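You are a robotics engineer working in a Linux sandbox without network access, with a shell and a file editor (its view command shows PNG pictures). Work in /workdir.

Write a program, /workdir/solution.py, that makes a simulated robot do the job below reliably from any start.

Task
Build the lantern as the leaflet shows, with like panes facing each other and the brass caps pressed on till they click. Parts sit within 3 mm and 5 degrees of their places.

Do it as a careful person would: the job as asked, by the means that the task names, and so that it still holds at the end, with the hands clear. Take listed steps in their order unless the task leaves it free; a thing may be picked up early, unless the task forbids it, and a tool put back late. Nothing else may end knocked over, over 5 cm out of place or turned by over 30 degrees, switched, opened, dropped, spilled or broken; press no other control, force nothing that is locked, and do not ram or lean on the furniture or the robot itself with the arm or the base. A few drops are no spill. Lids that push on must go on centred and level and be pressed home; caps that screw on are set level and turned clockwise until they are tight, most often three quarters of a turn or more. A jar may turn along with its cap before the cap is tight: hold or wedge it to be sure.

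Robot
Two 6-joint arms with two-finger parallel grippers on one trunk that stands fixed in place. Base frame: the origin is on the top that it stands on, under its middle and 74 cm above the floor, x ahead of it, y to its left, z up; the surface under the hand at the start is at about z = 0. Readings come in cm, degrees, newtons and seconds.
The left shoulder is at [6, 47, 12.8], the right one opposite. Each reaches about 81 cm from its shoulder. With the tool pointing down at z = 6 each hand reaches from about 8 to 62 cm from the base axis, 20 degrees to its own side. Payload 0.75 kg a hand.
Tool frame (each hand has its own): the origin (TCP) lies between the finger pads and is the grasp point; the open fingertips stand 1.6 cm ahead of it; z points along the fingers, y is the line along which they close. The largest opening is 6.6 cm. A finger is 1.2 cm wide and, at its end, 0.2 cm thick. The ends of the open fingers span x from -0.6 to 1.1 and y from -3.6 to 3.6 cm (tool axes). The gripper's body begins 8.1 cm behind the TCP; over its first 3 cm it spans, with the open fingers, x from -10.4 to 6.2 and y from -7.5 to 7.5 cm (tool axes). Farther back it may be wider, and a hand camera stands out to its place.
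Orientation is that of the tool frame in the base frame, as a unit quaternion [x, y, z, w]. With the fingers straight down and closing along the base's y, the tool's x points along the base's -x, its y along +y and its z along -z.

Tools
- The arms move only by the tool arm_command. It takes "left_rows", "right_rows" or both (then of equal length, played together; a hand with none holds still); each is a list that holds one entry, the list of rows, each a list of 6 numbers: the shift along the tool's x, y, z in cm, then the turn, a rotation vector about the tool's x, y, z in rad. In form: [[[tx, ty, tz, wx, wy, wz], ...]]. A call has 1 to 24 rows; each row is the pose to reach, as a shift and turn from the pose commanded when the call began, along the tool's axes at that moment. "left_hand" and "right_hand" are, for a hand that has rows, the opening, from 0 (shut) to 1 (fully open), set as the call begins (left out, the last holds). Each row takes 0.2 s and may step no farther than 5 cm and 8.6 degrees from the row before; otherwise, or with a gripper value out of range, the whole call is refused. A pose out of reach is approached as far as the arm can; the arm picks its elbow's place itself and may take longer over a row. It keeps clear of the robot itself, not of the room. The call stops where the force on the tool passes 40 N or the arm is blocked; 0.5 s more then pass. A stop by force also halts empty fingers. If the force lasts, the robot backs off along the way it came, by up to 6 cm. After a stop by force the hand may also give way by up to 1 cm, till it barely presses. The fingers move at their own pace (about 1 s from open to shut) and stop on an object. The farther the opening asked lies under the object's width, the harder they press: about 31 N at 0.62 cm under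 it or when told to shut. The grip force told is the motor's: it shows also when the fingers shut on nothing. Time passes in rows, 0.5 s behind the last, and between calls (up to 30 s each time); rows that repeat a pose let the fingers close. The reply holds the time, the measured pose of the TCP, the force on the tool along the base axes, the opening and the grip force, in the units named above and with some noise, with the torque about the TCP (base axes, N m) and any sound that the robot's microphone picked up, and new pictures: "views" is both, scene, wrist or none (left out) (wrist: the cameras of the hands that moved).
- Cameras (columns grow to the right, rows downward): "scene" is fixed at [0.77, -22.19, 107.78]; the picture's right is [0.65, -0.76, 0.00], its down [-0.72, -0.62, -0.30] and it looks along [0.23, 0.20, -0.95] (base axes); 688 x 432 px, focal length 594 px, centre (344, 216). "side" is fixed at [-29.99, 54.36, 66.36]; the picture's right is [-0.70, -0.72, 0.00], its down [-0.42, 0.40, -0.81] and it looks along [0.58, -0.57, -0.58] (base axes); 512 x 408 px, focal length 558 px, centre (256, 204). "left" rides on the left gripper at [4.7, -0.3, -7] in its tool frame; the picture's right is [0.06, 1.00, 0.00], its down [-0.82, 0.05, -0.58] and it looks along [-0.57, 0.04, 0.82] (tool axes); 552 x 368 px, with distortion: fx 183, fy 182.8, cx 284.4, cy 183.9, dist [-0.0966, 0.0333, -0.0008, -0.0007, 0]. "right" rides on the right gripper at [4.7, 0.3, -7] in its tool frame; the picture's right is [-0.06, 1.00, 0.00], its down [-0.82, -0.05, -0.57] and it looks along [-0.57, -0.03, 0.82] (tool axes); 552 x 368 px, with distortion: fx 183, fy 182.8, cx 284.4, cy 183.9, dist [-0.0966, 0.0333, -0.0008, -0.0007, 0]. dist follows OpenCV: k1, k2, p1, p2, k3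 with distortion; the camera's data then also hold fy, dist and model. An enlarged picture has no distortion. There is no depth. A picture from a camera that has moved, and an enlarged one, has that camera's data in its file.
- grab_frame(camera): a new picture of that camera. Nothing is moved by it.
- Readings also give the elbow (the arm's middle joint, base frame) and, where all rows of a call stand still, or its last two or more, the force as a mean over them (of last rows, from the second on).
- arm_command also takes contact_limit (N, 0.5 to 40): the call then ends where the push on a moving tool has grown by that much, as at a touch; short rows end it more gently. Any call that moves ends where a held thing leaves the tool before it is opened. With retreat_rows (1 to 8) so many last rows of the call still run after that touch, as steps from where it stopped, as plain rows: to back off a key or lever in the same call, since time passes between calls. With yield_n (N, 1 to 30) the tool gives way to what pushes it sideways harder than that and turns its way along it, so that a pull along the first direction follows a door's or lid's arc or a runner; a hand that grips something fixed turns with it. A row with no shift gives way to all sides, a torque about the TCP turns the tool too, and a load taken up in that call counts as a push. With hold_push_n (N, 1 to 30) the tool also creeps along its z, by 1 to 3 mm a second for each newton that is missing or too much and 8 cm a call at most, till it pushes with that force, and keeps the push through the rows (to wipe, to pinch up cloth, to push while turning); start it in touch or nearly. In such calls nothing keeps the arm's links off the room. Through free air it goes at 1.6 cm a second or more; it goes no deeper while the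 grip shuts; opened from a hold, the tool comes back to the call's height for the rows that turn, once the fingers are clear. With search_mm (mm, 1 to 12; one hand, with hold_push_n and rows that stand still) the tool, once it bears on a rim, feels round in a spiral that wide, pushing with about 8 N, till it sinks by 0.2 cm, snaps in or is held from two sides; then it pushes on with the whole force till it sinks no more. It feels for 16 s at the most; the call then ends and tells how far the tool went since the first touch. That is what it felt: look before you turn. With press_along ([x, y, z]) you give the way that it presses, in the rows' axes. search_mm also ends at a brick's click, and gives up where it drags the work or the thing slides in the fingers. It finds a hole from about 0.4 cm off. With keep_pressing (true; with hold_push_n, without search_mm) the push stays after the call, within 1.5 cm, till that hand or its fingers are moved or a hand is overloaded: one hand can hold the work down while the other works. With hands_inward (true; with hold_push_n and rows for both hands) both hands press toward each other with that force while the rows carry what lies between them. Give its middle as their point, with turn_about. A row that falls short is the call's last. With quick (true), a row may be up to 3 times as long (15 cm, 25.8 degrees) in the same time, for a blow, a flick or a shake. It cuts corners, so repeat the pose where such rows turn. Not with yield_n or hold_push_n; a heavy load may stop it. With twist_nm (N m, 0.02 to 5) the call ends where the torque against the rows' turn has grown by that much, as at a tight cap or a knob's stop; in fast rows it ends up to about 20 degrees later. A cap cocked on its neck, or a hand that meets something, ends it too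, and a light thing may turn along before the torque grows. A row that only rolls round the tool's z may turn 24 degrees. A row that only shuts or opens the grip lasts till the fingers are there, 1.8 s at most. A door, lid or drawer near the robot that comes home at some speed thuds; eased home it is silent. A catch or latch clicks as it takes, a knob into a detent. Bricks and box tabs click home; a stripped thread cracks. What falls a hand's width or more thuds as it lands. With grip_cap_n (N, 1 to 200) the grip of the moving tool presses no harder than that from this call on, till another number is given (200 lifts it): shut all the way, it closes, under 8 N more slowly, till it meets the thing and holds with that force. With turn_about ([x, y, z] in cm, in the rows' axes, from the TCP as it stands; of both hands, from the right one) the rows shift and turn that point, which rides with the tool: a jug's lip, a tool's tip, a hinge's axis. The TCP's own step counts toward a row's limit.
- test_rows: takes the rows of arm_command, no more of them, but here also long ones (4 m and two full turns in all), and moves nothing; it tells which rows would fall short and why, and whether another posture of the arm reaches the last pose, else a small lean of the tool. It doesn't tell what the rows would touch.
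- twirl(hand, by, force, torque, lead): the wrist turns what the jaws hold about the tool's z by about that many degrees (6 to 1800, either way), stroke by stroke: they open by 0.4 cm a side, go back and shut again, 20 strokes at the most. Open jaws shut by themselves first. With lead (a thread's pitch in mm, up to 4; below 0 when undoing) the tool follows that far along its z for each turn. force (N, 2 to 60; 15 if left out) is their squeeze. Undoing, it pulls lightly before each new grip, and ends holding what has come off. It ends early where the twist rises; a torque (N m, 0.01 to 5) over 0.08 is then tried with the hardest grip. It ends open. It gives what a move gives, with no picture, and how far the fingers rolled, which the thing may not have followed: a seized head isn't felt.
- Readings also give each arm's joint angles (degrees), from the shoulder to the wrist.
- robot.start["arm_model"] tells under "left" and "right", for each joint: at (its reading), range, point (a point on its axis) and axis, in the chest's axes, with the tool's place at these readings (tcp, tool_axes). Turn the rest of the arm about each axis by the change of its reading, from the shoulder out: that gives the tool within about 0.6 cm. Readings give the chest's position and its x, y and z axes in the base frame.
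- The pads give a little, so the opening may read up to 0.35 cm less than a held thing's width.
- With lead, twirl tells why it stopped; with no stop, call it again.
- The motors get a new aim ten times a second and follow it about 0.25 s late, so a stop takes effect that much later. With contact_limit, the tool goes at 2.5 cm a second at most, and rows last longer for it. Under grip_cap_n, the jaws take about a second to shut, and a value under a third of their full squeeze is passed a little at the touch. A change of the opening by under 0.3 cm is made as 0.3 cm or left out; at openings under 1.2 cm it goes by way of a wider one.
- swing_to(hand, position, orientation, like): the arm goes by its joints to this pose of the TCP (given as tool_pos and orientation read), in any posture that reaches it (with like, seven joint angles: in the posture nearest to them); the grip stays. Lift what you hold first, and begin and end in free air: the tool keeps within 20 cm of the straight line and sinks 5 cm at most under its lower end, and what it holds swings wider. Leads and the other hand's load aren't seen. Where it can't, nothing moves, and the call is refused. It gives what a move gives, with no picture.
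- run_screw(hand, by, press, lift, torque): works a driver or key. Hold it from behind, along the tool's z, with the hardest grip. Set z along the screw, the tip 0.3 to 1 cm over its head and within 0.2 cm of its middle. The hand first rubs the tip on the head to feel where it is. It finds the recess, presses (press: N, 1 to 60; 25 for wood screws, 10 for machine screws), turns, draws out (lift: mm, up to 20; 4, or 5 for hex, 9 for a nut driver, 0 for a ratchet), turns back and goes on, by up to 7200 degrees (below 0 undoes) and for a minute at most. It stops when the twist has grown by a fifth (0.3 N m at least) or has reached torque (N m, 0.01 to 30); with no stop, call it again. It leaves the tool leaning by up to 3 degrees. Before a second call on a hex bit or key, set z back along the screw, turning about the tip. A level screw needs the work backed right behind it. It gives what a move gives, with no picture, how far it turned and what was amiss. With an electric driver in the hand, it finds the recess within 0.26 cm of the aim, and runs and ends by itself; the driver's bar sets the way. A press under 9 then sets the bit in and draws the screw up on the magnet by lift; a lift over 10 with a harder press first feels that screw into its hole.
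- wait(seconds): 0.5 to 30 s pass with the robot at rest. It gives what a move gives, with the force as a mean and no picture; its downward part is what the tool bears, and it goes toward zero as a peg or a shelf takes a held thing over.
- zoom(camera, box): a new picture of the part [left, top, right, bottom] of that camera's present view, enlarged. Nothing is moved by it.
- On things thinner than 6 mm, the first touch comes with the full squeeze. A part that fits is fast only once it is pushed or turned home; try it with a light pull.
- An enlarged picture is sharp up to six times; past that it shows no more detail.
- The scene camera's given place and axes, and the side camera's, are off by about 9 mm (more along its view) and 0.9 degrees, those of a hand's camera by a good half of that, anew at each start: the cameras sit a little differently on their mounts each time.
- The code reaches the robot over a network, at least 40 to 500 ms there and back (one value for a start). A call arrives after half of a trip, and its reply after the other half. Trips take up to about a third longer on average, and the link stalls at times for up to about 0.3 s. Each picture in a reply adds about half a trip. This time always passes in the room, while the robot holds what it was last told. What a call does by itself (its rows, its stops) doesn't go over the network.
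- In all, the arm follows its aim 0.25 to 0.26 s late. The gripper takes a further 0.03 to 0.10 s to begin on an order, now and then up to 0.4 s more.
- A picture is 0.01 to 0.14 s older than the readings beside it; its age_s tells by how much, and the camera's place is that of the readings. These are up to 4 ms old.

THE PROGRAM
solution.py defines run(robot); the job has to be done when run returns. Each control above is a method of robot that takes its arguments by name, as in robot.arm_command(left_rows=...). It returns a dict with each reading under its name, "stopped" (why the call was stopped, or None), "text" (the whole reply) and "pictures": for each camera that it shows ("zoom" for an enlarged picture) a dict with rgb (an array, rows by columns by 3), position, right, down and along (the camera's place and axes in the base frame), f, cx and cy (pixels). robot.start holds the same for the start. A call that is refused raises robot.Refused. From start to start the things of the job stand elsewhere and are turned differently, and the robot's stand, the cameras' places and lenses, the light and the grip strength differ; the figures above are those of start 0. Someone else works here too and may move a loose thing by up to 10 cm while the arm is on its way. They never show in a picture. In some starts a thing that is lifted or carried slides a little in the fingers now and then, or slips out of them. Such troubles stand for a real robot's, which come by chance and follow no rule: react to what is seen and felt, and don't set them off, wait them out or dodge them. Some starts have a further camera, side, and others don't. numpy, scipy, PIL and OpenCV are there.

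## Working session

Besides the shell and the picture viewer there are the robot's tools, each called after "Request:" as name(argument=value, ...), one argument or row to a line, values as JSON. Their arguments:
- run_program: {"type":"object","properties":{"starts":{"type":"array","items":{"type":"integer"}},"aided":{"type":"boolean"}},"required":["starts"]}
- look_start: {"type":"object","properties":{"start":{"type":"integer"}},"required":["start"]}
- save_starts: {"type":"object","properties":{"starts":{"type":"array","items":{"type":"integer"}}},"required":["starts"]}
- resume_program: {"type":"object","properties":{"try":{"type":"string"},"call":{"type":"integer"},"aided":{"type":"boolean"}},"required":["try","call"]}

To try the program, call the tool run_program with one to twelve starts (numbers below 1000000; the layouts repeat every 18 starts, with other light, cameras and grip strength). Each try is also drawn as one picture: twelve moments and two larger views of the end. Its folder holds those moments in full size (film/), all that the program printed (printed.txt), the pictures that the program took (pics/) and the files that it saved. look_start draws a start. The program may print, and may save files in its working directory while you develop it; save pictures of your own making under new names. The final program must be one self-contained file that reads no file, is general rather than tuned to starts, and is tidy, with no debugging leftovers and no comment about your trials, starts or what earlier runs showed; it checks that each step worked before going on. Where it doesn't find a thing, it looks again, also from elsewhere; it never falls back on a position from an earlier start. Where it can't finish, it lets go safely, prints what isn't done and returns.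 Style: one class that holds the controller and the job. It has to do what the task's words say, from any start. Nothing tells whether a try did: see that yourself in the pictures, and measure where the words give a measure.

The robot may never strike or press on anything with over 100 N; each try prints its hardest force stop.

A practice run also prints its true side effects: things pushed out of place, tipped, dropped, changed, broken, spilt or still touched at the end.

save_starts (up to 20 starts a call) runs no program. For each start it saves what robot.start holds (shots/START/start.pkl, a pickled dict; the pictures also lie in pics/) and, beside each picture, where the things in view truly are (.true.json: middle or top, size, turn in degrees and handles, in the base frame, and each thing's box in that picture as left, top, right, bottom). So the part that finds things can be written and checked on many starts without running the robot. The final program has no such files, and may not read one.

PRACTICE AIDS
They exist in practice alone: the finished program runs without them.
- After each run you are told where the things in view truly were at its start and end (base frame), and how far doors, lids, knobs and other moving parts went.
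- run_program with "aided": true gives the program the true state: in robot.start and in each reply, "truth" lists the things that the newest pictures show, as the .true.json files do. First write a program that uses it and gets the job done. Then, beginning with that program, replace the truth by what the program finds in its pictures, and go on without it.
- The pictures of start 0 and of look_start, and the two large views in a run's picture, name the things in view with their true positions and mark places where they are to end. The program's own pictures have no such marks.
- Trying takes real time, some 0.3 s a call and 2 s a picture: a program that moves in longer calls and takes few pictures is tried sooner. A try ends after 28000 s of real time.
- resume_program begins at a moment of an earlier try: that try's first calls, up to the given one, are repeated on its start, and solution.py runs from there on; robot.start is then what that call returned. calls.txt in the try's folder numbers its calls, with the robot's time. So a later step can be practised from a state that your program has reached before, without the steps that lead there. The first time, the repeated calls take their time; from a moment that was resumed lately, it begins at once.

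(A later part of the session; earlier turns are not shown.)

Request:
run_program(
  starts=[1,3,4,5,10,17],
  aided=true,
)

```text
start 1: the program ran to its end; ended at 1254 s after 571 calls; force stops 0; side effects: none; picture: runs/015_start1/film.png
truly, at the start (base frame, cm): battery candle middle [9.3, -13.3, 3.0], turned -14.0 degrees; grooved post middle [37.0, 33.0, 8.8], turned -90.0 degrees; grooved post middle [37.0, 26.5, 8.8], turned -90.0 degrees; grooved post middle [37.0, 20.0, 8.8], turned -90.0 degrees; grooved post middle [37.0, 13.5, 8.8], turned -90.0 degrees; orange resin pane middle [36.0, -19.5, 6.6], turned 0.0 degrees; teal resin pane middle [36.0, -25.7, 6.6], turned 0.0 degrees; orange resin pane middle [36.0, -31.9, 6.6], turned 0.0 degrees; teal resin pane middle [36.0, -38.1, 6.6], turned 0.0 degrees; lantern top frame middle [23.0, 25.0, 3.0], turned -90.0 degrees; lantern lid middle [23.7, -19.0, 3.5], turned 32.0 degrees; brass cap middle [37.4, -45.2, 1.0], turned -5.0 degrees; brass cap middle [14.3, -4.9, 2.4], turned -22.0 degrees; brass cap middle [28.4, 7.9, 2.4], turned 81.0 degrees; brass cap middle [15.6, -27.4, 2.4], turned 86.0 degrees; lantern base middle [28.5, -3.0, 2.9], turned -90.0 degrees
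truly, at the end (base frame, cm): battery candle middle [28.5, -3.0, 5.5], turned 4.0 degrees; grooved post middle [23.5, 2.0, 9.8], turned -90.0 degrees; grooved post middle [33.5, 2.1, 9.8], turned 180.0 degrees; grooved post middle [33.5, -8.0, 9.8], turned 90.0 degrees; grooved post middle [23.5, -8.0, 9.8], turned 1.0 degrees; orange resin pane middle [28.5, 2.0, 9.4], turned 1.0 degrees; teal resin pane middle [33.5, -2.9, 9.4], turned 90.0 degrees; orange resin pane middle [28.5, -8.0, 9.4], turned 0.0 degrees; teal resin pane middle [23.5, -2.9, 9.4], turned 90.0 degrees; lantern top frame middle [28.5, -3.0, 15.4], turned -90.0 degrees; lantern lid middle [28.5, -2.9, 17.4], turned 88.0 degrees; brass cap middle [23.5, -8.0, 17.1], turned 84.0 degrees; brass cap middle [23.5, 2.0, 17.1], turned 96.0 degrees; brass cap middle [33.5, 2.1, 17.2], turned -175.0 degrees; brass cap middle [33.5, -8.0, 17.1], turned -110.0 degrees; red t-shirt middle [56.7, 37.7, 3.1], its own corners (two of the hem, then the upper outer ends) [[64.5, 38.4, 0.1], [57.3, 37.4, 0.1], [51.6, 47.8, 0.1], [62.1, 30.2, 0.1]], the middle of its top edge [48.3, 40.1, 0.5], 20% lying open
['The lantern is built.'] snaps 4 cpu 183

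start 3: the program ran to its end; ended at 1219 s after 737 calls; force stops 1, the hardest at 40 N; side effects: none; picture: runs/015_start3/film.png
truly, at the start (base frame, cm): battery candle middle [15.1, -25.4, 3.0], turned 6.0 degrees; grooved post middle [42.0, 28.0, 8.8], turned -90.0 degrees; grooved post middle [42.0, 21.5, 8.8], turned -90.0 degrees; grooved post middle [42.0, 15.0, 8.8], turned -90.0 degrees; grooved post middle [42.0, 8.5, 8.8], turned -90.0 degrees; orange resin pane middle [41.0, -24.5, 6.6], turned 0.0 degrees; teal resin pane middle [41.0, -30.7, 6.6], turned 0.0 degrees; orange resin pane middle [41.0, -36.9, 6.6], turned 0.0 degrees; teal resin pane middle [41.0, -43.1, 6.6], turned 0.0 degrees; lantern top frame middle [28.0, 20.0, 3.0], turned -90.0 degrees; lantern lid middle [23.5, -35.4, 3.5], turned -80.0 degrees; brass cap middle [47.3, -17.1, 2.4], turned 148.0 degrees; brass cap middle [42.9, -53.4, 0.9], turned -2.0 degrees; brass cap middle [21.8, -8.3, 2.4], turned 104.0 degrees; brass cap middle [50.2, -33.7, 1.0], turned -104.0 degrees; lantern base middle [33.5, -8.0, 2.9], turned -90.0 degrees
truly, at the end (base frame, cm): battery candle middle [33.6, -7.9, 5.5], turned 36.0 degrees; grooved post middle [38.5, -13.0, 9.8], turned 90.0 degrees; grooved post middle [28.5, -3.0, 9.8], turned -90.0 degrees; grooved post middle [38.5, -3.0, 9.8], turned -180.0 degrees; grooved post middle [28.5, -13.0, 9.8], turned 0.0 degrees; orange resin pane middle [33.6, -2.9, 9.4], turned 0.0 degrees; teal resin pane middle [38.5, -7.9, 9.4], turned 90.0 degrees; orange resin pane middle [33.6, -13.0, 9.4], turned 0.0 degrees; teal resin pane middle [28.6, -8.0, 9.4], turned 90.0 degrees; lantern top frame middle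 [33.6, -8.0, 15.4], turned 180.0 degrees; lantern lid middle [33.5, -7.9, 17.4], turned 39.0 degrees; brass cap middle [38.5, -13.0, 17.1], turned -60.0 degrees; brass cap middle [38.5, -3.0, 17.1], turned -123.0 degrees; brass cap middle [28.5, -13.0, 17.2], turned -32.0 degrees; brass cap middle [28.5, -3.0, 17.2], turned 89.0 degrees; red t-shirt middle [61.7, 32.7, 3.1], its own corners (two of the hem, then the upper outer ends) [[69.5, 33.4, 0.1], [62.3, 32.4, 0.1], [56.7, 42.8, 0.1], [67.1, 25.2, 0.1]], the middle of its top edge [53.3, 35.1, 0.5], 20% lying open
['The lantern is built.'] snaps 4 cpu 198

start 4: the program ran to its end; ended at 1084 s after 620 calls; force stops 0; side effects: none; picture: runs/015_start4/film.png
truly, at the start (base frame, cm): battery candle middle [28.6, 13.2, 4.4], turned 110.0 degrees; grooved post middle [37.0, 33.0, 8.8], turned -90.0 degrees; grooved post middle [37.0, 26.5, 8.8], turned -90.0 degrees; grooved post middle [37.0, 20.0, 8.8], turned -90.0 degrees; grooved post middle [37.0, 13.5, 8.8], turned -90.0 degrees; orange resin pane middle [36.0, -19.5, 6.6], turned 0.0 degrees; teal resin pane middle [36.0, -25.7, 6.6], turned 0.0 degrees; orange resin pane middle [36.0, -31.9, 6.6], turned 0.0 degrees; teal resin pane middle [36.0, -38.1, 6.6], turned 0.0 degrees; lantern top frame middle [23.0, 25.0, 3.0], turned -90.0 degrees; lantern lid middle [19.4, -29.5, 3.5], turned -6.0 degrees; brass cap middle [39.8, -3.5, 2.4], turned -162.0 degrees; brass cap middle [12.6, -27.1, 1.0], turned -61.0 degrees; brass cap middle [26.7, -40.1, 2.4], turned 89.0 degrees; brass cap middle [44.5, -41.8, 1.0], turned 26.0 degrees; lantern base middle [28.5, -3.0, 2.9], turned -90.0 degrees
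truly, at the end (base frame, cm): battery candle middle [28.5, -3.0, 5.5], turned -175.0 degrees; grooved post middle [23.5, 2.0, 9.8], turned -90.0 degrees; grooved post middle [33.5, 2.0, 9.8], turned 180.0 degrees; grooved post middle [33.5, -8.0, 9.8], turned 90.0 degrees; grooved post middle [23.5, -8.0, 9.8], turned -1.0 degrees; orange resin pane middle [28.6, 2.0, 9.4], turned 0.0 degrees; teal resin pane middle [33.6, -2.9, 9.4], turned 90.0 degrees; orange resin pane middle [28.5, -8.0, 9.4], turned 0.0 degrees; teal resin pane middle [23.6, -2.9, 9.4], turned 90.0 degrees; lantern top frame middle [28.5, -3.0, 15.4], turned 90.0 degrees; lantern lid middle [28.5, -3.0, 17.4], turned -95.0 degrees; brass cap middle [23.5, -8.0, 17.1], turned -142.0 degrees; brass cap middle [33.5, 2.1, 17.1], turned -15.0 degrees; brass cap middle [33.5, -8.0, 17.1], turned -76.0 degrees; brass cap middle [23.5, 2.0, 17.1], turned -153.0 degrees; red t-shirt middle [56.7, 37.7, 3.1], its own corners (two of the hem, then the upper outer ends) [[64.5, 38.4, 0.1], [57.3, 37.4, 0.1], [51.6, 47.8, 0.1], [62.1, 30.2, 0.1]], the middle of its top edge [48.3, 40.1, 0.5], 20% lying open
['The lantern is built.'] snaps 4 cpu 180

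start 5: the program ran to its end; ended at 1267 s after 751 calls; force stops 0; side effects: none; picture: runs/015_start5/film.png
truly, at the start (base frame, cm): battery candle middle [8.0, -6.5, 2.0], turned -95.0 degrees; grooved post middle [37.0, 33.0, 8.8], turned -90.0 degrees; grooved post middle [37.0, 26.5, 8.8], turned -90.0 degrees; grooved post middle [37.0, 20.0, 8.8], turned -90.0 degrees; grooved post middle [37.0, 13.5, 8.8], turned -90.0 degrees; orange resin pane middle [36.0, -19.5, 6.6], turned 0.0 degrees; teal resin pane middle [36.0, -25.7, 6.6], turned 0.0 degrees; orange resin pane middle [36.0, -31.9, 6.6], turned 0.0 degrees; teal resin pane middle [36.0, -38.1, 6.6], turned 0.0 degrees; lantern top frame middle [23.0, 25.0, 3.0], turned -90.0 degrees; lantern lid middle [12.0, -26.9, 2.9], turned -174.0 degrees; brass cap middle [29.5, 11.5, 2.4], turned -91.0 degrees; brass cap middle [23.2, -26.8, 2.4], turned 150.0 degrees; brass cap middle [39.0, 4.0, 2.4], turned -52.0 degrees; brass cap middle [18.2, -5.8, 2.5], turned -21.0 degrees; lantern base middle [28.5, -3.0, 2.9], turned -90.0 degrees
truly, at the end (base frame, cm): battery candle middle [28.6, -3.0, 5.5], turned 22.0 degrees; grooved post middle [23.5, 2.0, 9.8], turned -90.0 degrees; grooved post middle [33.5, 2.0, 9.8], turned 180.0 degrees; grooved post middle [33.5, -8.0, 9.8], turned 91.0 degrees; grooved post middle [23.5, -8.0, 9.8], turned 0.0 degrees; orange resin pane middle [28.6, 2.0, 9.4], turned 0.0 degrees; teal resin pane middle [33.6, -2.9, 9.4], turned -90.0 degrees; orange resin pane middle [28.5, -8.0, 9.4], turned 0.0 degrees; teal resin pane middle [23.5, -3.0, 9.4], turned 90.0 degrees; lantern top frame middle [28.6, -3.0, 15.4], turned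 90.0 degrees; lantern lid middle [28.5, -3.0, 17.4], turned 150.0 degrees; brass cap middle [23.5, 2.0, 17.1], turned -70.0 degrees; brass cap middle [23.5, -8.0, 17.1], turned -42.0 degrees; brass cap middle [33.5, 2.0, 17.1], turned 52.0 degrees; brass cap middle [33.5, -7.9, 17.2], turned 101.0 degrees; red t-shirt middle [56.7, 37.7, 3.1], its own corners (two of the hem, then the upper outer ends) [[64.5, 38.4, 0.1], [57.3, 37.4, 0.1], [51.6, 47.8, 0.1], [62.1, 30.2, 0.1]], the middle of its top edge [48.3, 40.1, 0.5], 20% lying open
['The lantern is built.'] snaps 4 cpu 259

start 10: the program ran to its end; ended at 1479 s after 767 calls; force stops 0; side effects: none; picture: runs/015_start10/film.png
truly, at the start (base frame, cm): battery candle middle [27.9, 13.6, 4.4], turned 134.0 degrees; grooved post middle [37.0, 33.0, 8.8], turned -90.0 degrees; grooved post middle [37.0, 26.5, 8.8], turned -90.0 degrees; grooved post middle [37.0, 20.0, 8.8], turned -90.0 degrees; grooved post middle [37.0, 13.5, 8.8], turned -90.0 degrees; orange resin pane middle [36.0, -19.5, 6.6], turned 0.0 degrees; teal resin pane middle [36.0, -25.7, 6.6], turned 0.0 degrees; orange resin pane middle [36.0, -31.9, 6.6], turned 0.0 degrees; teal resin pane middle [36.0, -38.1, 6.6], turned 0.0 degrees; lantern top frame middle [23.0, 25.0, 3.0], turned -90.0 degrees; lantern lid middle [11.1, -31.5, 2.8], turned 86.0 degrees; brass cap middle [39.1, 5.6, 2.4], turned 177.0 degrees; brass cap middle [9.1, -18.8, 0.9], turned -79.0 degrees; brass cap middle [21.0, -42.2, 2.4], turned 147.0 degrees; brass cap middle [46.3, -26.7, 1.0], turned -75.0 degrees; lantern base middle [28.5, -3.0, 2.9], turned -90.0 degrees
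truly, at the end (base frame, cm): battery candle middle [28.6, -3.1, 5.5], turned -152.0 degrees; grooved post middle [23.5, 2.0, 9.8], turned -89.0 degrees; grooved post middle [33.6, 2.0, 9.8], turned 179.0 degrees; grooved post middle [33.5, -8.0, 9.8], turned 90.0 degrees; grooved post middle [23.5, -8.1, 9.8], turned 0.0 degrees; orange resin pane middle [28.5, 2.0, 9.4], turned 0.0 degrees; teal resin pane middle [33.5, -3.0, 9.4], turned 90.0 degrees; orange resin pane middle [28.5, -8.0, 9.4], turned 0.0 degrees; teal resin pane middle [23.6, -3.1, 9.4], turned 90.0 degrees; lantern top frame middle [28.6, -3.0, 15.4], turned 90.0 degrees; lantern lid middle [28.5, -3.1, 17.4], turned -56.0 degrees; brass cap middle [23.5, 2.0, 17.1], turned 115.0 degrees; brass cap middle [33.6, 2.0, 17.1], turned 6.0 degrees; brass cap middle [33.5, -8.0, 17.1], turned -66.0 degrees; brass cap middle [23.5, -8.1, 17.1], turned 30.0 degrees; red t-shirt middle [56.8, 37.7, 3.1], its own corners (two of the hem, then the upper outer ends) [[64.5, 38.4, 0.1], [57.3, 37.4, 0.1], [51.7, 47.8, 0.1], [62.2, 30.2, 0.1]], the middle of its top edge [48.3, 40.1, 0.5], 20% lying open
['The lantern is built.'] snaps 4 cpu 182

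start 17: the program ran to its end; ended at 1251 s after 653 calls; force stops 0; side effects: none; picture: runs/015_start17/film.png
truly, at the start (base frame, cm): battery candle middle [53.0, 17.0, 2.0], turned 93.0 degrees; grooved post middle [42.0, 28.0, 8.8], turned -90.0 degrees; grooved post middle [42.0, 21.5, 8.8], turned -90.0 degrees; grooved post middle [42.0, 15.0, 8.8], turned -90.0 degrees; grooved post middle [42.0, 8.5, 8.8], turned -90.0 degrees; orange resin pane middle [41.0, -24.5, 6.6], turned 0.0 degrees; teal resin pane middle [41.0, -30.7, 6.6], turned 0.0 degrees; orange resin pane middle [41.0, -36.9, 6.6], turned 0.0 degrees; teal resin pane middle [41.0, -43.1, 6.6], turned 0.0 degrees; lantern top frame middle [28.0, 20.0, 3.0], turned -90.0 degrees; lantern lid middle [23.5, -44.0, 3.5], turned 167.0 degrees; brass cap middle [47.4, -4.8, 2.4], turned 162.0 degrees; brass cap middle [28.9, 2.2, 2.5], turned 88.0 degrees; brass cap middle [18.0, -28.0, 0.9], turned -89.0 degrees; brass cap middle [44.7, -11.9, 2.4], turned 14.0 degrees; lantern base middle [33.5, -8.0, 2.9], turned -90.0 degrees
truly, at the end (base frame, cm): battery candle middle [33.5, -8.1, 5.5], turned 144.0 degrees; grooved post middle [38.6, -13.0, 9.8], turned 90.0 degrees; grooved post middle [28.5, -3.0, 9.8], turned -90.0 degrees; grooved post middle [38.6, -3.0, 9.8], turned -180.0 degrees; grooved post middle [28.5, -13.0, 9.8], turned 0.0 degrees; orange resin pane middle [33.5, -2.9, 9.4], turned 0.0 degrees; teal resin pane middle [38.6, -7.9, 9.4], turned 90.0 degrees; orange resin pane middle [33.5, -13.0, 9.4], turned 0.0 degrees; teal resin pane middle [41.5, -48.9, 2.0], turned 0.0 degrees; lantern top frame middle [28.0, 20.0, 3.0], turned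 -90.0 degrees; lantern lid middle [23.5, -44.0, 3.5], turned 167.0 degrees; brass cap middle [23.5, -21.8, 2.4], turned -62.0 degrees; brass cap middle [28.9, 2.2, 2.5], turned 88.0 degrees; brass cap middle [18.0, -28.0, 0.9], turned -89.0 degrees; brass cap middle [31.5, -22.0, 2.4], turned 36.0 degrees; red t-shirt middle [61.7, 32.7, 3.1], its own corners (two of the hem, then the upper outer ends) [[69.5, 33.4, 0.1], [62.3, 32.4, 0.1], [56.7, 42.8, 0.1], [67.1, 25.2, 0.1]], the middle of its top edge [53.3, 35.1, 0.5], 20% lying open
['Not done: slide in the panes, lay the top frame on, press the caps on, put the lid on.'] snaps 0 cpu 241
```

```bash
cd /workdir; grep -n -v -E '^\s+(\[[0-9]+\]|<settle|<travel|<post_hand|truth)' runs/015_start17/log.txt | tail -70 | cut -c1-200
```

```text
501:  <sits> t=1067..1067 cpu 0.7 -> True
502:  <fit> t=1012..1067 cpu 4.6 -> True
503:STATE 543 t=1067
504:FIT pane [  7.5 -28.9   1.4] ('right', np.float64(0.0), array([ 0.,  0., -1.]), array([-1.,  0., -0.]))
508:   inspect pane 0.57 0.94
511:   shut 0.5
512:  <take> t=1067..1085 cpu 0.6 -> True
522:   entered [ 0.06  0.04 -1.08] [12.2 13.6  6.5]
525:   down [-0.23  0.06  0.01] [ 5.9  5.8 16.7]
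526:  <put> t=1085..1109 cpu 4.5 -> True
529:   sits pane 0.70 [-0.02  0.03 -0.17  0.17 -0.19 -0.14]
530:  <sits> t=1117..1117 cpu 0.9 -> True
531:  <fit> t=1067..1117 cpu 6.0 -> True
532:STATE 573 t=1117
533:FIT pane [  7.5 -35.1   1.4] ('right', np.float64(0.0), array([ 0.,  0., -1.]), array([-1.,  0., -0.]))
537:   inspect pane 0.47 0.94
540:   shut 0.5
541:  <take> t=1117..1132 cpu 0.5 -> True
542:  !! t=1134 stopped in row 5 (right hand): the held thing left the tool; the commanded pose is now the measured one ['stopped in row 5 (right hand): the held thing left the tool; the commanded pos
544:  <put> t=1132..1135 cpu 0.2 -> False
547:   likeliest pane 1 score 0.17 tint 0.28 [  8.27 -35.33   6.52] [0.03 0.06 1.  ] ['scene', 'side', 'right']
548:   likeliest pane 1 score 0.19 tint 0.28 [  8.31 -35.28   6.53] [0.04 0.05 1.  ] ['scene', 'side', 'right']
549:  <examine> t=1135..1139 cpu 1.9 -> False
560:   likeliest pane 24 score 0.72 tint 0.96 [  7.87 -40.61   0.27] [ 0. -1. -0.] ['scene', 'side', 'right']
561:   likeliest pane 1 score 0.74 tint 0.96 [  7.89 -40.61   0.25] [-0. -1.  0.] ['scene', 'side', 'right']
562:  <examine> t=1148..1157 cpu 5.6 -> True
563:  <search> t=1135..1157 cpu 9.4 -> True
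564:FIT pane [  7.9  -35.41   0.24] None
567:   likeliest pane 1 score 0.67 tint 0.96 [  7.95 -40.59   0.21] [-0.   -1.    0.01] ['scene', 'side', 'right']
568:   likeliest pane 1 score 0.67 tint 0.96 [  7.94 -40.59   0.17] [-0.01 -1.    0.02] ['scene', 'side', 'right']
569:  <examine> t=1157..1157 cpu 1.6 -> True
570:  <search> t=1157..1157 cpu 1.6 -> True
571:FIT pane [  7.97 -35.39   0.07] None
574:   likeliest pane 1 score 0.69 tint 0.96 [  7.99 -40.59   0.14] [-0.01 -1.    0.03] ['scene', 'side', 'right']
575:   likeliest pane 1 score 0.70 tint 0.96 [  7.99 -40.59   0.12] [-0.01 -1.    0.03] ['scene', 'side', 'right']
576:  <examine> t=1157..1157 cpu 1.1 -> True
577:  <search> t=1157..1157 cpu 1.1 -> True
578:FIT pane [  8.03 -35.39  -0.05] None
581:   likeliest pane 1 score 0.67 tint 0.95 [  7.97 -40.6    0.04] [-0.01 -1.    0.05] ['scene', 'side', 'right']
582:   likeliest pane 1 score 0.64 tint 0.95 [  7.98 -40.6    0.01] [-0.01 -1.    0.05] ['scene', 'side', 'right']
583:  <examine> t=1157..1157 cpu 1.1 -> False
594:   likeliest pane 24 score 0.76 tint 0.96 [  7.89 -40.63   0.24] [-0.  1. -0.] ['scene', 'side', 'right']
595:   likeliest pane 1 score 0.75 tint 0.96 [  7.89 -40.63   0.22] [ 0.  1. -0.] ['scene', 'side', 'right']
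596:  <examine> t=1175..1184 cpu 5.8 -> True
597:  <search> t=1157..1184 cpu 8.9 -> True
598:FIT pane [  7.88 -45.83   0.24] None
603:   likeliest pane 1 score 0.65 tint 0.88 [  7.85 -40.6    0.16] [0.   1.   0.01] ['right', 'right']
604:   likeliest pane 1 score 0.65 tint 0.88 [  7.85 -40.6    0.16] [0.   1.   0.01] ['right', 'right']
605:  <examine> t=1184..1196 cpu 1.9 -> True
606:  <search> t=1184..1196 cpu 1.9 -> True
607:FIT pane [  7.84 -45.8    0.1 ] None
612:   likeliest pane 1 score 0.60 tint 0.88 [  7.83 -40.59   0.19] [0.   1.   0.01] ['right', 'right']
613:   likeliest pane 1 score 0.59 tint 0.88 [  7.83 -40.59   0.2 ] [0.   1.   0.02] ['right', 'right']
614:  <examine> t=1196..1204 cpu 1.5 -> False
625:   likeliest pane 24 score 0.67 tint 0.96 [  8.04 -40.61   0.53] [-0.01 -1.   -0.05] ['scene', 'side', 'right']
626:   likeliest pane 1 score 0.67 tint 0.96 [  8.03 -40.61   0.56] [-0.01 -1.   -0.06] ['scene', 'side', 'right']
627:  <examine> t=1209..1219 cpu 6.5 -> True
628:  <search> t=1196..1219 cpu 10.6 -> True
629:FIT pane [  8.08 -35.42   0.87] None
632:   likeliest pane 1 score 0.60 tint 0.96 [  8.03 -40.58   0.57] [-0.01 -1.   -0.06] ['scene', 'side', 'right']
633:   likeliest pane 1 score 0.62 tint 0.96 [  8.03 -40.58   0.57] [-0.01 -1.   -0.06] ['scene', 'side', 'right']
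634:  <examine> t=1219..1219 cpu 1.8 -> False
645:   likeliest pane 24 score 0.74 tint 0.96 [  7.88 -40.61   0.26] [ 0. -1. -0.] ['scene', 'side', 'right']
646:   likeliest pane 1 score 0.74 tint 0.96 [  7.89 -40.62   0.24] [-0. -1.  0.] ['scene', 'side', 'right']
647:  <examine> t=1232..1241 cpu 4.7 -> True
648:  <search> t=1219..1241 cpu 8.4 -> True
649:FIT pane [  7.9  -35.42   0.23] None
650:  <fit> t=1117..1241 cpu 46.1 -> False
653:Not done: slide in the panes, lay the top frame on, press the caps on, put the lid on.
654:STATE 653 t=1250
```

View /workdir/runs/015_start17/film.png

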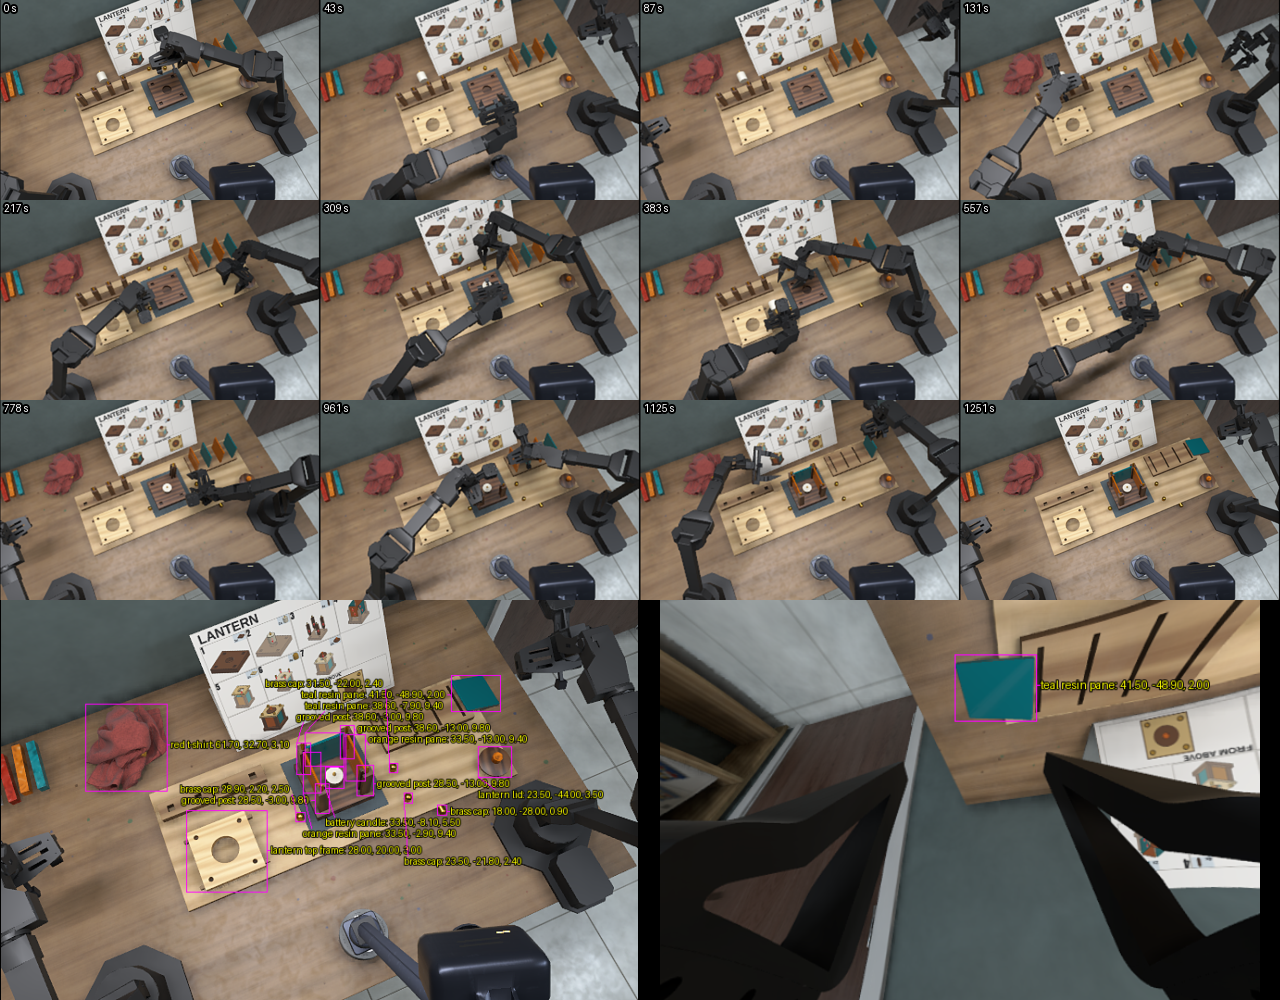

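```bash
cd /workdir && cat > lg.sh <<'E'
#!/bin/bash
# brief log
grep -E '^(FIT|REARR|ROOM|Not|The l|Trace)|!!|<(take|put|sits|search|fit)>.*False|<search>|press [0-9]|Error' $1/log.txt | sed -E 's/np.float64//; s/array//g; s/ +/ /g' | awk '/^FIT/{print substr($0,1,58); next} /!!/{print substr($0,1,110); next} {print substr($0,1,110)}'
E
chmod +x lg.sh; for s in 1 3 17; do echo == $s; ./lg.sh runs/015_start$s | head -75; done
```

```text
== 1
 <search> t=123..134 cpu 3.2 -> True
 <search> t=134..142 cpu 2.5 -> True
 <search> t=142..148 cpu 2.6 -> True
 <search> t=148..164 cpu 1.6 -> True
 <search> t=164..181 cpu 2.7 -> True
 <search> t=181..195 cpu 2.3 -> True
FIT candle [-19.21 -10.26 0.02] ('right', (0.54), ([ 0., 0
ROOM lid [ -4.83 -16. 1.35] 0.07
ROOM cap [-14.21 -1.92 1.45] 1.01
ROOM cap [-0.08 10.96 1.46] 1.66
FIT post [ 8.5 23. 3.2] ('left', (0.69), ([ 0. , 0.47, -0.
ROOM lid [ -4.83 -16. 1.35] 0.07
ROOM cap [-14.21 -1.92 1.45] 1.02
ROOM cap [-0.08 10.96 1.46] 1.66
FIT post [ 8.5 16.5 3.2] ('left', (0.11), ([-0.26, 0. , -0
ROOM lid [ -4.83 -16. 1.35] 0.07
ROOM cap [-14.21 -1.92 1.45] 1.0
ROOM cap [-0.08 10.96 1.46] 1.66
FIT post [ 8.5 29.5 3.2] ('left', (0.11), ([ 0.26, 0. , -0
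ROOM lid [ -4.83 -16. 1.35] 0.07
ROOM cap [-14.21 -1.92 1.45] 1.01
ROOM cap [-0.08 10.96 1.46] 1.66
FIT post [ 8.5 36. 3.2] ('left', (0.0), ([ 0., 0., -1.]), 
FIT pane [ 7.5 -16.5 1.4] ('right', (1.01), ([ 0.62, 0. , 
FIT pane [ 7.5 -22.7 1.4] ('right', (0.19), ([ 0.26, 0. , 
FIT pane [ 7.5 -28.9 1.4] ('right', (0.0), ([ 0., 0., -1.]
FIT pane [ 7.5 -35.1 1.4] ('right', (0.11), ([ 0.26, 0. , 
FIT frame [-5.5 28. 2.3] ('left', (0.67), ([-0., 0., -1.])
FIT cap [ 8.91 -42.23 0.14] ('right', (0.73), ([ 0., -0., 
 press 6 [ 0.06 -0.02 -0.4 ] [ 5.7 11. 4.2]
 press 12 [ 0.02 -0.05 -0.48] [-0.8 2.5 12.4]
 !! t=936 None ['heard: snap']
 press 18 [-0.01 -0.16 -0.59] [-1.2 -1.1 15.2]
FIT cap [-12.92 -24.46 1.46] ('right', (0.8), ([-0., -0., 
 press 6 [-0.01 -0.06 -0.37] [ 9.8 13.6 6.4]
 press 12 [-0. -0.1 -0.43] [ 4.4 5.4 16.2]
 !! t=1011 None ['heard: snap']
 press 18 [-0.01 -0.23 -0.53] [ 6.6 9.2 23.9]
FIT cap [-14.21 -1.92 1.45] ('left', (0.83), ([-0., 0., -1
 press 6 [-0.02 -0. -0.53] [ 7. -19. 6.5]
 press 12 [-0.03 0.05 -0.58] [ 1.5 -3.6 13.5]
 !! t=1110 None ['heard: snap']
 press 18 [-0.04 0.12 -0.65] [-0.2 1.2 18. ]
FIT cap [-0.08 10.96 1.46] ('left', (1.64), ([-0.09, -0.46
 !! t=1171 None ['heard: snap']
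FIT lid [ -4.83 -16. 1.35] ('right', (0.02), ([-0., -0., -
The lantern is built.
== 3
 <search> t=101..108 cpu 2.7 -> True
 <search> t=108..118 cpu 2.7 -> True
 <search> t=118..124 cpu 2.2 -> True
 <search> t=124..140 cpu 2.7 -> True
 <search> t=140..146 cpu 1.9 -> True
 <search> t=146..152 cpu 1.7 -> True
FIT candle [-18.41 -17.41 0.09] ('right', (0.54), ([ 0., 0
ROOM cap [-11.71 -0.29 1.51] 1.35
ROOM cap [13.86 -8.97 1.32] 1.02
FIT post [ 8.5 36. 3.2] None
REARRANGE post [ 8.5 36. 3.2] [ 8.5 36. 3.2] [0. 0. 1.] left 0.0 [ 0. 0. -1.]
 <put> t=223..292 cpu 4.5 -> False
 <search> t=317..321 cpu 1.2 -> True
FIT post [ 8.58 35.97 3.22] None
REARRANGE post [ 8.58 35.97 3.22] [ 8.5 36. 3.2] [0. 0. 1.] left 0.0 [ 0. 0. -1.]
FIT post [ 8.58 35.96 3.22] ('left', (1.14), ([ 0. , 0.72,
ROOM cap [-11.71 -0.29 1.51] 1.34
ROOM cap [13.86 -8.97 1.32] 1.02
FIT post [ 8.5 16.5 3.2] ('right', (2.4), ([ 0.87, 0. , -0
ROOM cap [-11.71 -0.29 1.51] 1.33
ROOM cap [13.86 -8.97 1.32] 1.02
FIT post [ 8.5 23. 3.2] ('left', (0.39), ([ 0.47, 0. , -0.
ROOM cap [-11.71 -0.29 1.51] 1.33
ROOM cap [13.86 -8.97 1.32] 1.02
FIT post [ 8.5 29.5 3.2] ('left', (0.11), ([-0. , -0.26, -
FIT pane [ 7.5 -16.5 1.4] ('right', (0.45), ([ 0.47, 0. , 
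FIT pane [ 7.5 -22.7 1.4] ('right', (0.13), ([ 0.26, 0. , 
FIT pane [ 7.5 -28.9 1.4] ('right', (0.0), ([ 0., 0., -1.]
FIT pane [ 7.5 -35.1 1.4] ('right', (0.0), ([ 0., 0., -1.]
FIT frame [-5.5 28. 2.3] ('left', (1.2), ([ 0.47, -0. , -0
FIT cap [ 16.72 -25.74 0.13] ('right', (0.78), ([ 0., -0.,
 !! t=935 None ['heard: snap']
FIT cap [13.86 -8.97 1.32] ('right', (1.03), ([ 0., -0., -
 press 6 [ 0.03 0.09 -0.41] [-0.2 0.9 8.8]
 !! t=1025 None ['heard: snap']
 press 12 [-0.02 0.01 -0.53] [-0.4 -1.3 10.4]
FIT cap [-11.71 -0.29 1.51] ('right', (1.18), ([ 0.26, -0.
 !! t=1079 None ['heard: snap']
FIT cap [ 9.38 -46.39 0.96] ('right', (2.89), ([ 0.03, -0.
 press 6 [ 0.05 0.03 -0.31] [10.7 16.4 7.9]
 press 12 [-0.05 -0.16 -0.41] [-0.9 -0.6 12.9]
 press 18 [-0.05 -0.18 -0.47] [ 3.7 5.7 23.3]
 !! t=1157 stopped in row 3 (right hand): the force on the tool passed its limit at 40 N (the readings are fro
 !! t=1158 None ['stops so far: 1, the hardest at 40 N']
 !! t=1159 None ['stops so far: 1, the hardest at 40 N']
 !! t=1161 None ['stops so far: 1, the hardest at 40 N']
FIT lid [-10.02 -27.44 1.38] ('right', (0.0), ([-0., -0., 
 !! t=1165 None ['stops so far: 1, the hardest at 40 N']
 !! t=1167 None ['stops so far: 1, the hardest at 40 N']
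 !! t=1169 None ['stops so far: 1, the hardest at 40 N']
 !! t=1171 None ['stops so far: 1, the hardest at 40 N']
 !! t=1172 None ['stops so far: 1, the hardest at 40 N']
 !! t=1178 None ['stops so far: 1, the hardest at 40 N']
 !! t=1180 None ['stops so far: 1, the hardest at 40 N']
 !! t=1191 None ['stops so far: 1, the hardest at 40 N']
 !! t=1194 None ['stops so far: 1, the hardest at 40 N']
 !! t=1195 None ['stops so far: 1, the hardest at 40 N']
 !! t=1196 None ['stops so far: 1, the hardest at 40 N']
 !! t=1199 None ['stops so far: 1, the hardest at 40 N']
 !! t=1201 None ['stops so far: 1, the hardest at 40 N']
 !! t=1202 None ['stops so far: 1, the hardest at 40 N']
 !! t=1204 None ['stops so far: 1, the hardest at 40 N']
 !! t=1206 None ['stops so far: 1, the hardest at 40 N']
 !! t=1208 None ['stops so far: 1, the hardest at 40 N']
 !! t=1214 None ['stops so far: 1, the hardest at 40 N']
 !! t=1219 None ['stops so far: 1, the hardest at 40 N']
The lantern is built.
== 17
 <search> t=112..122 cpu 3.0 -> True
 <search> t=122..131 cpu 2.9 -> True
 <search> t=131..142 cpu 2.1 -> True
 <search> t=142..150 cpu 2.6 -> True
 <search> t=150..156 cpu 1.9 -> True
 <search> t=156..164 cpu 2.4 -> True
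FIT candle [16.63 24.84 1.82] None
REARRANGE candle [16.63 24.84 1.82] [ 0. 16. 3.4] [-1. 0. 0.] left 2.86 [-0.11 -0.99 0. ]
 <sits> t=243..243 cpu 0.8 -> False
 <search> t=243..251 cpu 1.0 -> True
FIT candle [ 0.1 16.48 3.44] ('left', (2.03), ([-0.09, -0.
 <put> t=273..365 cpu 5.3 -> False
 <search> t=398..404 cpu 1.4 -> True
FIT candle [ 0.37 16.56 3.42] ('right', (2.06), ([-0.12, -
ROOM cap [11.21 -3.84 1.4 ] None
REARRANGE cap [11.21 -3.84 1.4 ] [ -2. -14. 1.4] [0. 0. 1.] right 0.92 [-0. 0. -1.]
ROOM cap [13.97 3.18 1.46] None
REARRANGE cap [13.97 3.18 1.46] [-10. -14. 1.4] [0. 0. 1.] right 1.28 [-0.03 0.26 -0.97]
ROOM cap [-4.61 10.11 1.58] 1.7
FIT post [ 8.5 36. 3.2] None
REARRANGE post [ 8.5 36. 3.2] [ 8.5 36. 3.2] [0. 0. 1.] left 0.0 [ 0. 0. -1.]
FIT post [ 8.58 36.04 3.26] ('left', (1.12), ([ 0. , 0.72,
ROOM cap [ -2.01 -14.01 1.45] 1.22
ROOM cap [-10. -13.93 1.45] 0.82
ROOM cap [-4.61 10.11 1.58] 1.7
FIT post [ 8.5 16.5 3.2] ('right', (2.43), ([ 0.87, 0. , -
ROOM cap [ -2.01 -14.01 1.45] 1.2
ROOM cap [-10. -13.93 1.45] 0.82
ROOM cap [-4.61 10.11 1.58] 1.7
FIT post [ 8.5 23. 3.2] ('left', (0.39), ([ 0.47, 0. , -0.
ROOM cap [ -2.01 -14.01 1.45] 1.21
ROOM cap [-10. -13.93 1.45] 0.82
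ROOM cap [-4.61 10.11 1.58] 1.7
FIT post [ 8.5 29.5 3.2] ('left', (0.11), ([-0. , -0.26, -
FIT pane [ 7.5 -16.5 1.4] ('right', (0.45), ([ 0.47, 0. , 
FIT pane [ 7.5 -22.7 1.4] ('right', (0.15), ([ 0.26, 0. , 
FIT pane [ 7.5 -28.9 1.4] ('right', (0.0), ([ 0., 0., -1.]
FIT pane [ 7.5 -35.1 1.4] ('right', (0.0), ([ 0., 0., -1.]
 !! t=1134 stopped in row 5 (right hand): the held thing left the tool; the commanded pose is now the measured
 <put> t=1132..1135 cpu 0.2 -> False
 <search> t=1135..1157 cpu 9.4 -> True
FIT pane [ 7.9 -35.41 0.24] None
 <search> t=1157..1157 cpu 1.6 -> True
FIT pane [ 7.97 -35.39 0.07] None
 <search> t=1157..1157 cpu 1.1 -> True
FIT pane [ 8.03 -35.39 -0.05] None
 <search> t=1157..1184 cpu 8.9 -> True
FIT pane [ 7.88 -45.83 0.24] None
 <search> t=1184..1196 cpu 1.9 -> True
FIT pane [ 7.84 -45.8 0.1 ] None
 <search> t=1196..1219 cpu 10.6 -> True
FIT pane [ 8.08 -35.42 0.87] None
 <search> t=1219..1241 cpu 8.4 -> True
FIT pane [ 7.9 -35.42 0.23] None
 <fit> t=1117..1241 cpu 46.1 -> False
Not done: slide in the panes, lay the top frame on, press the caps on, put the lid on.
```

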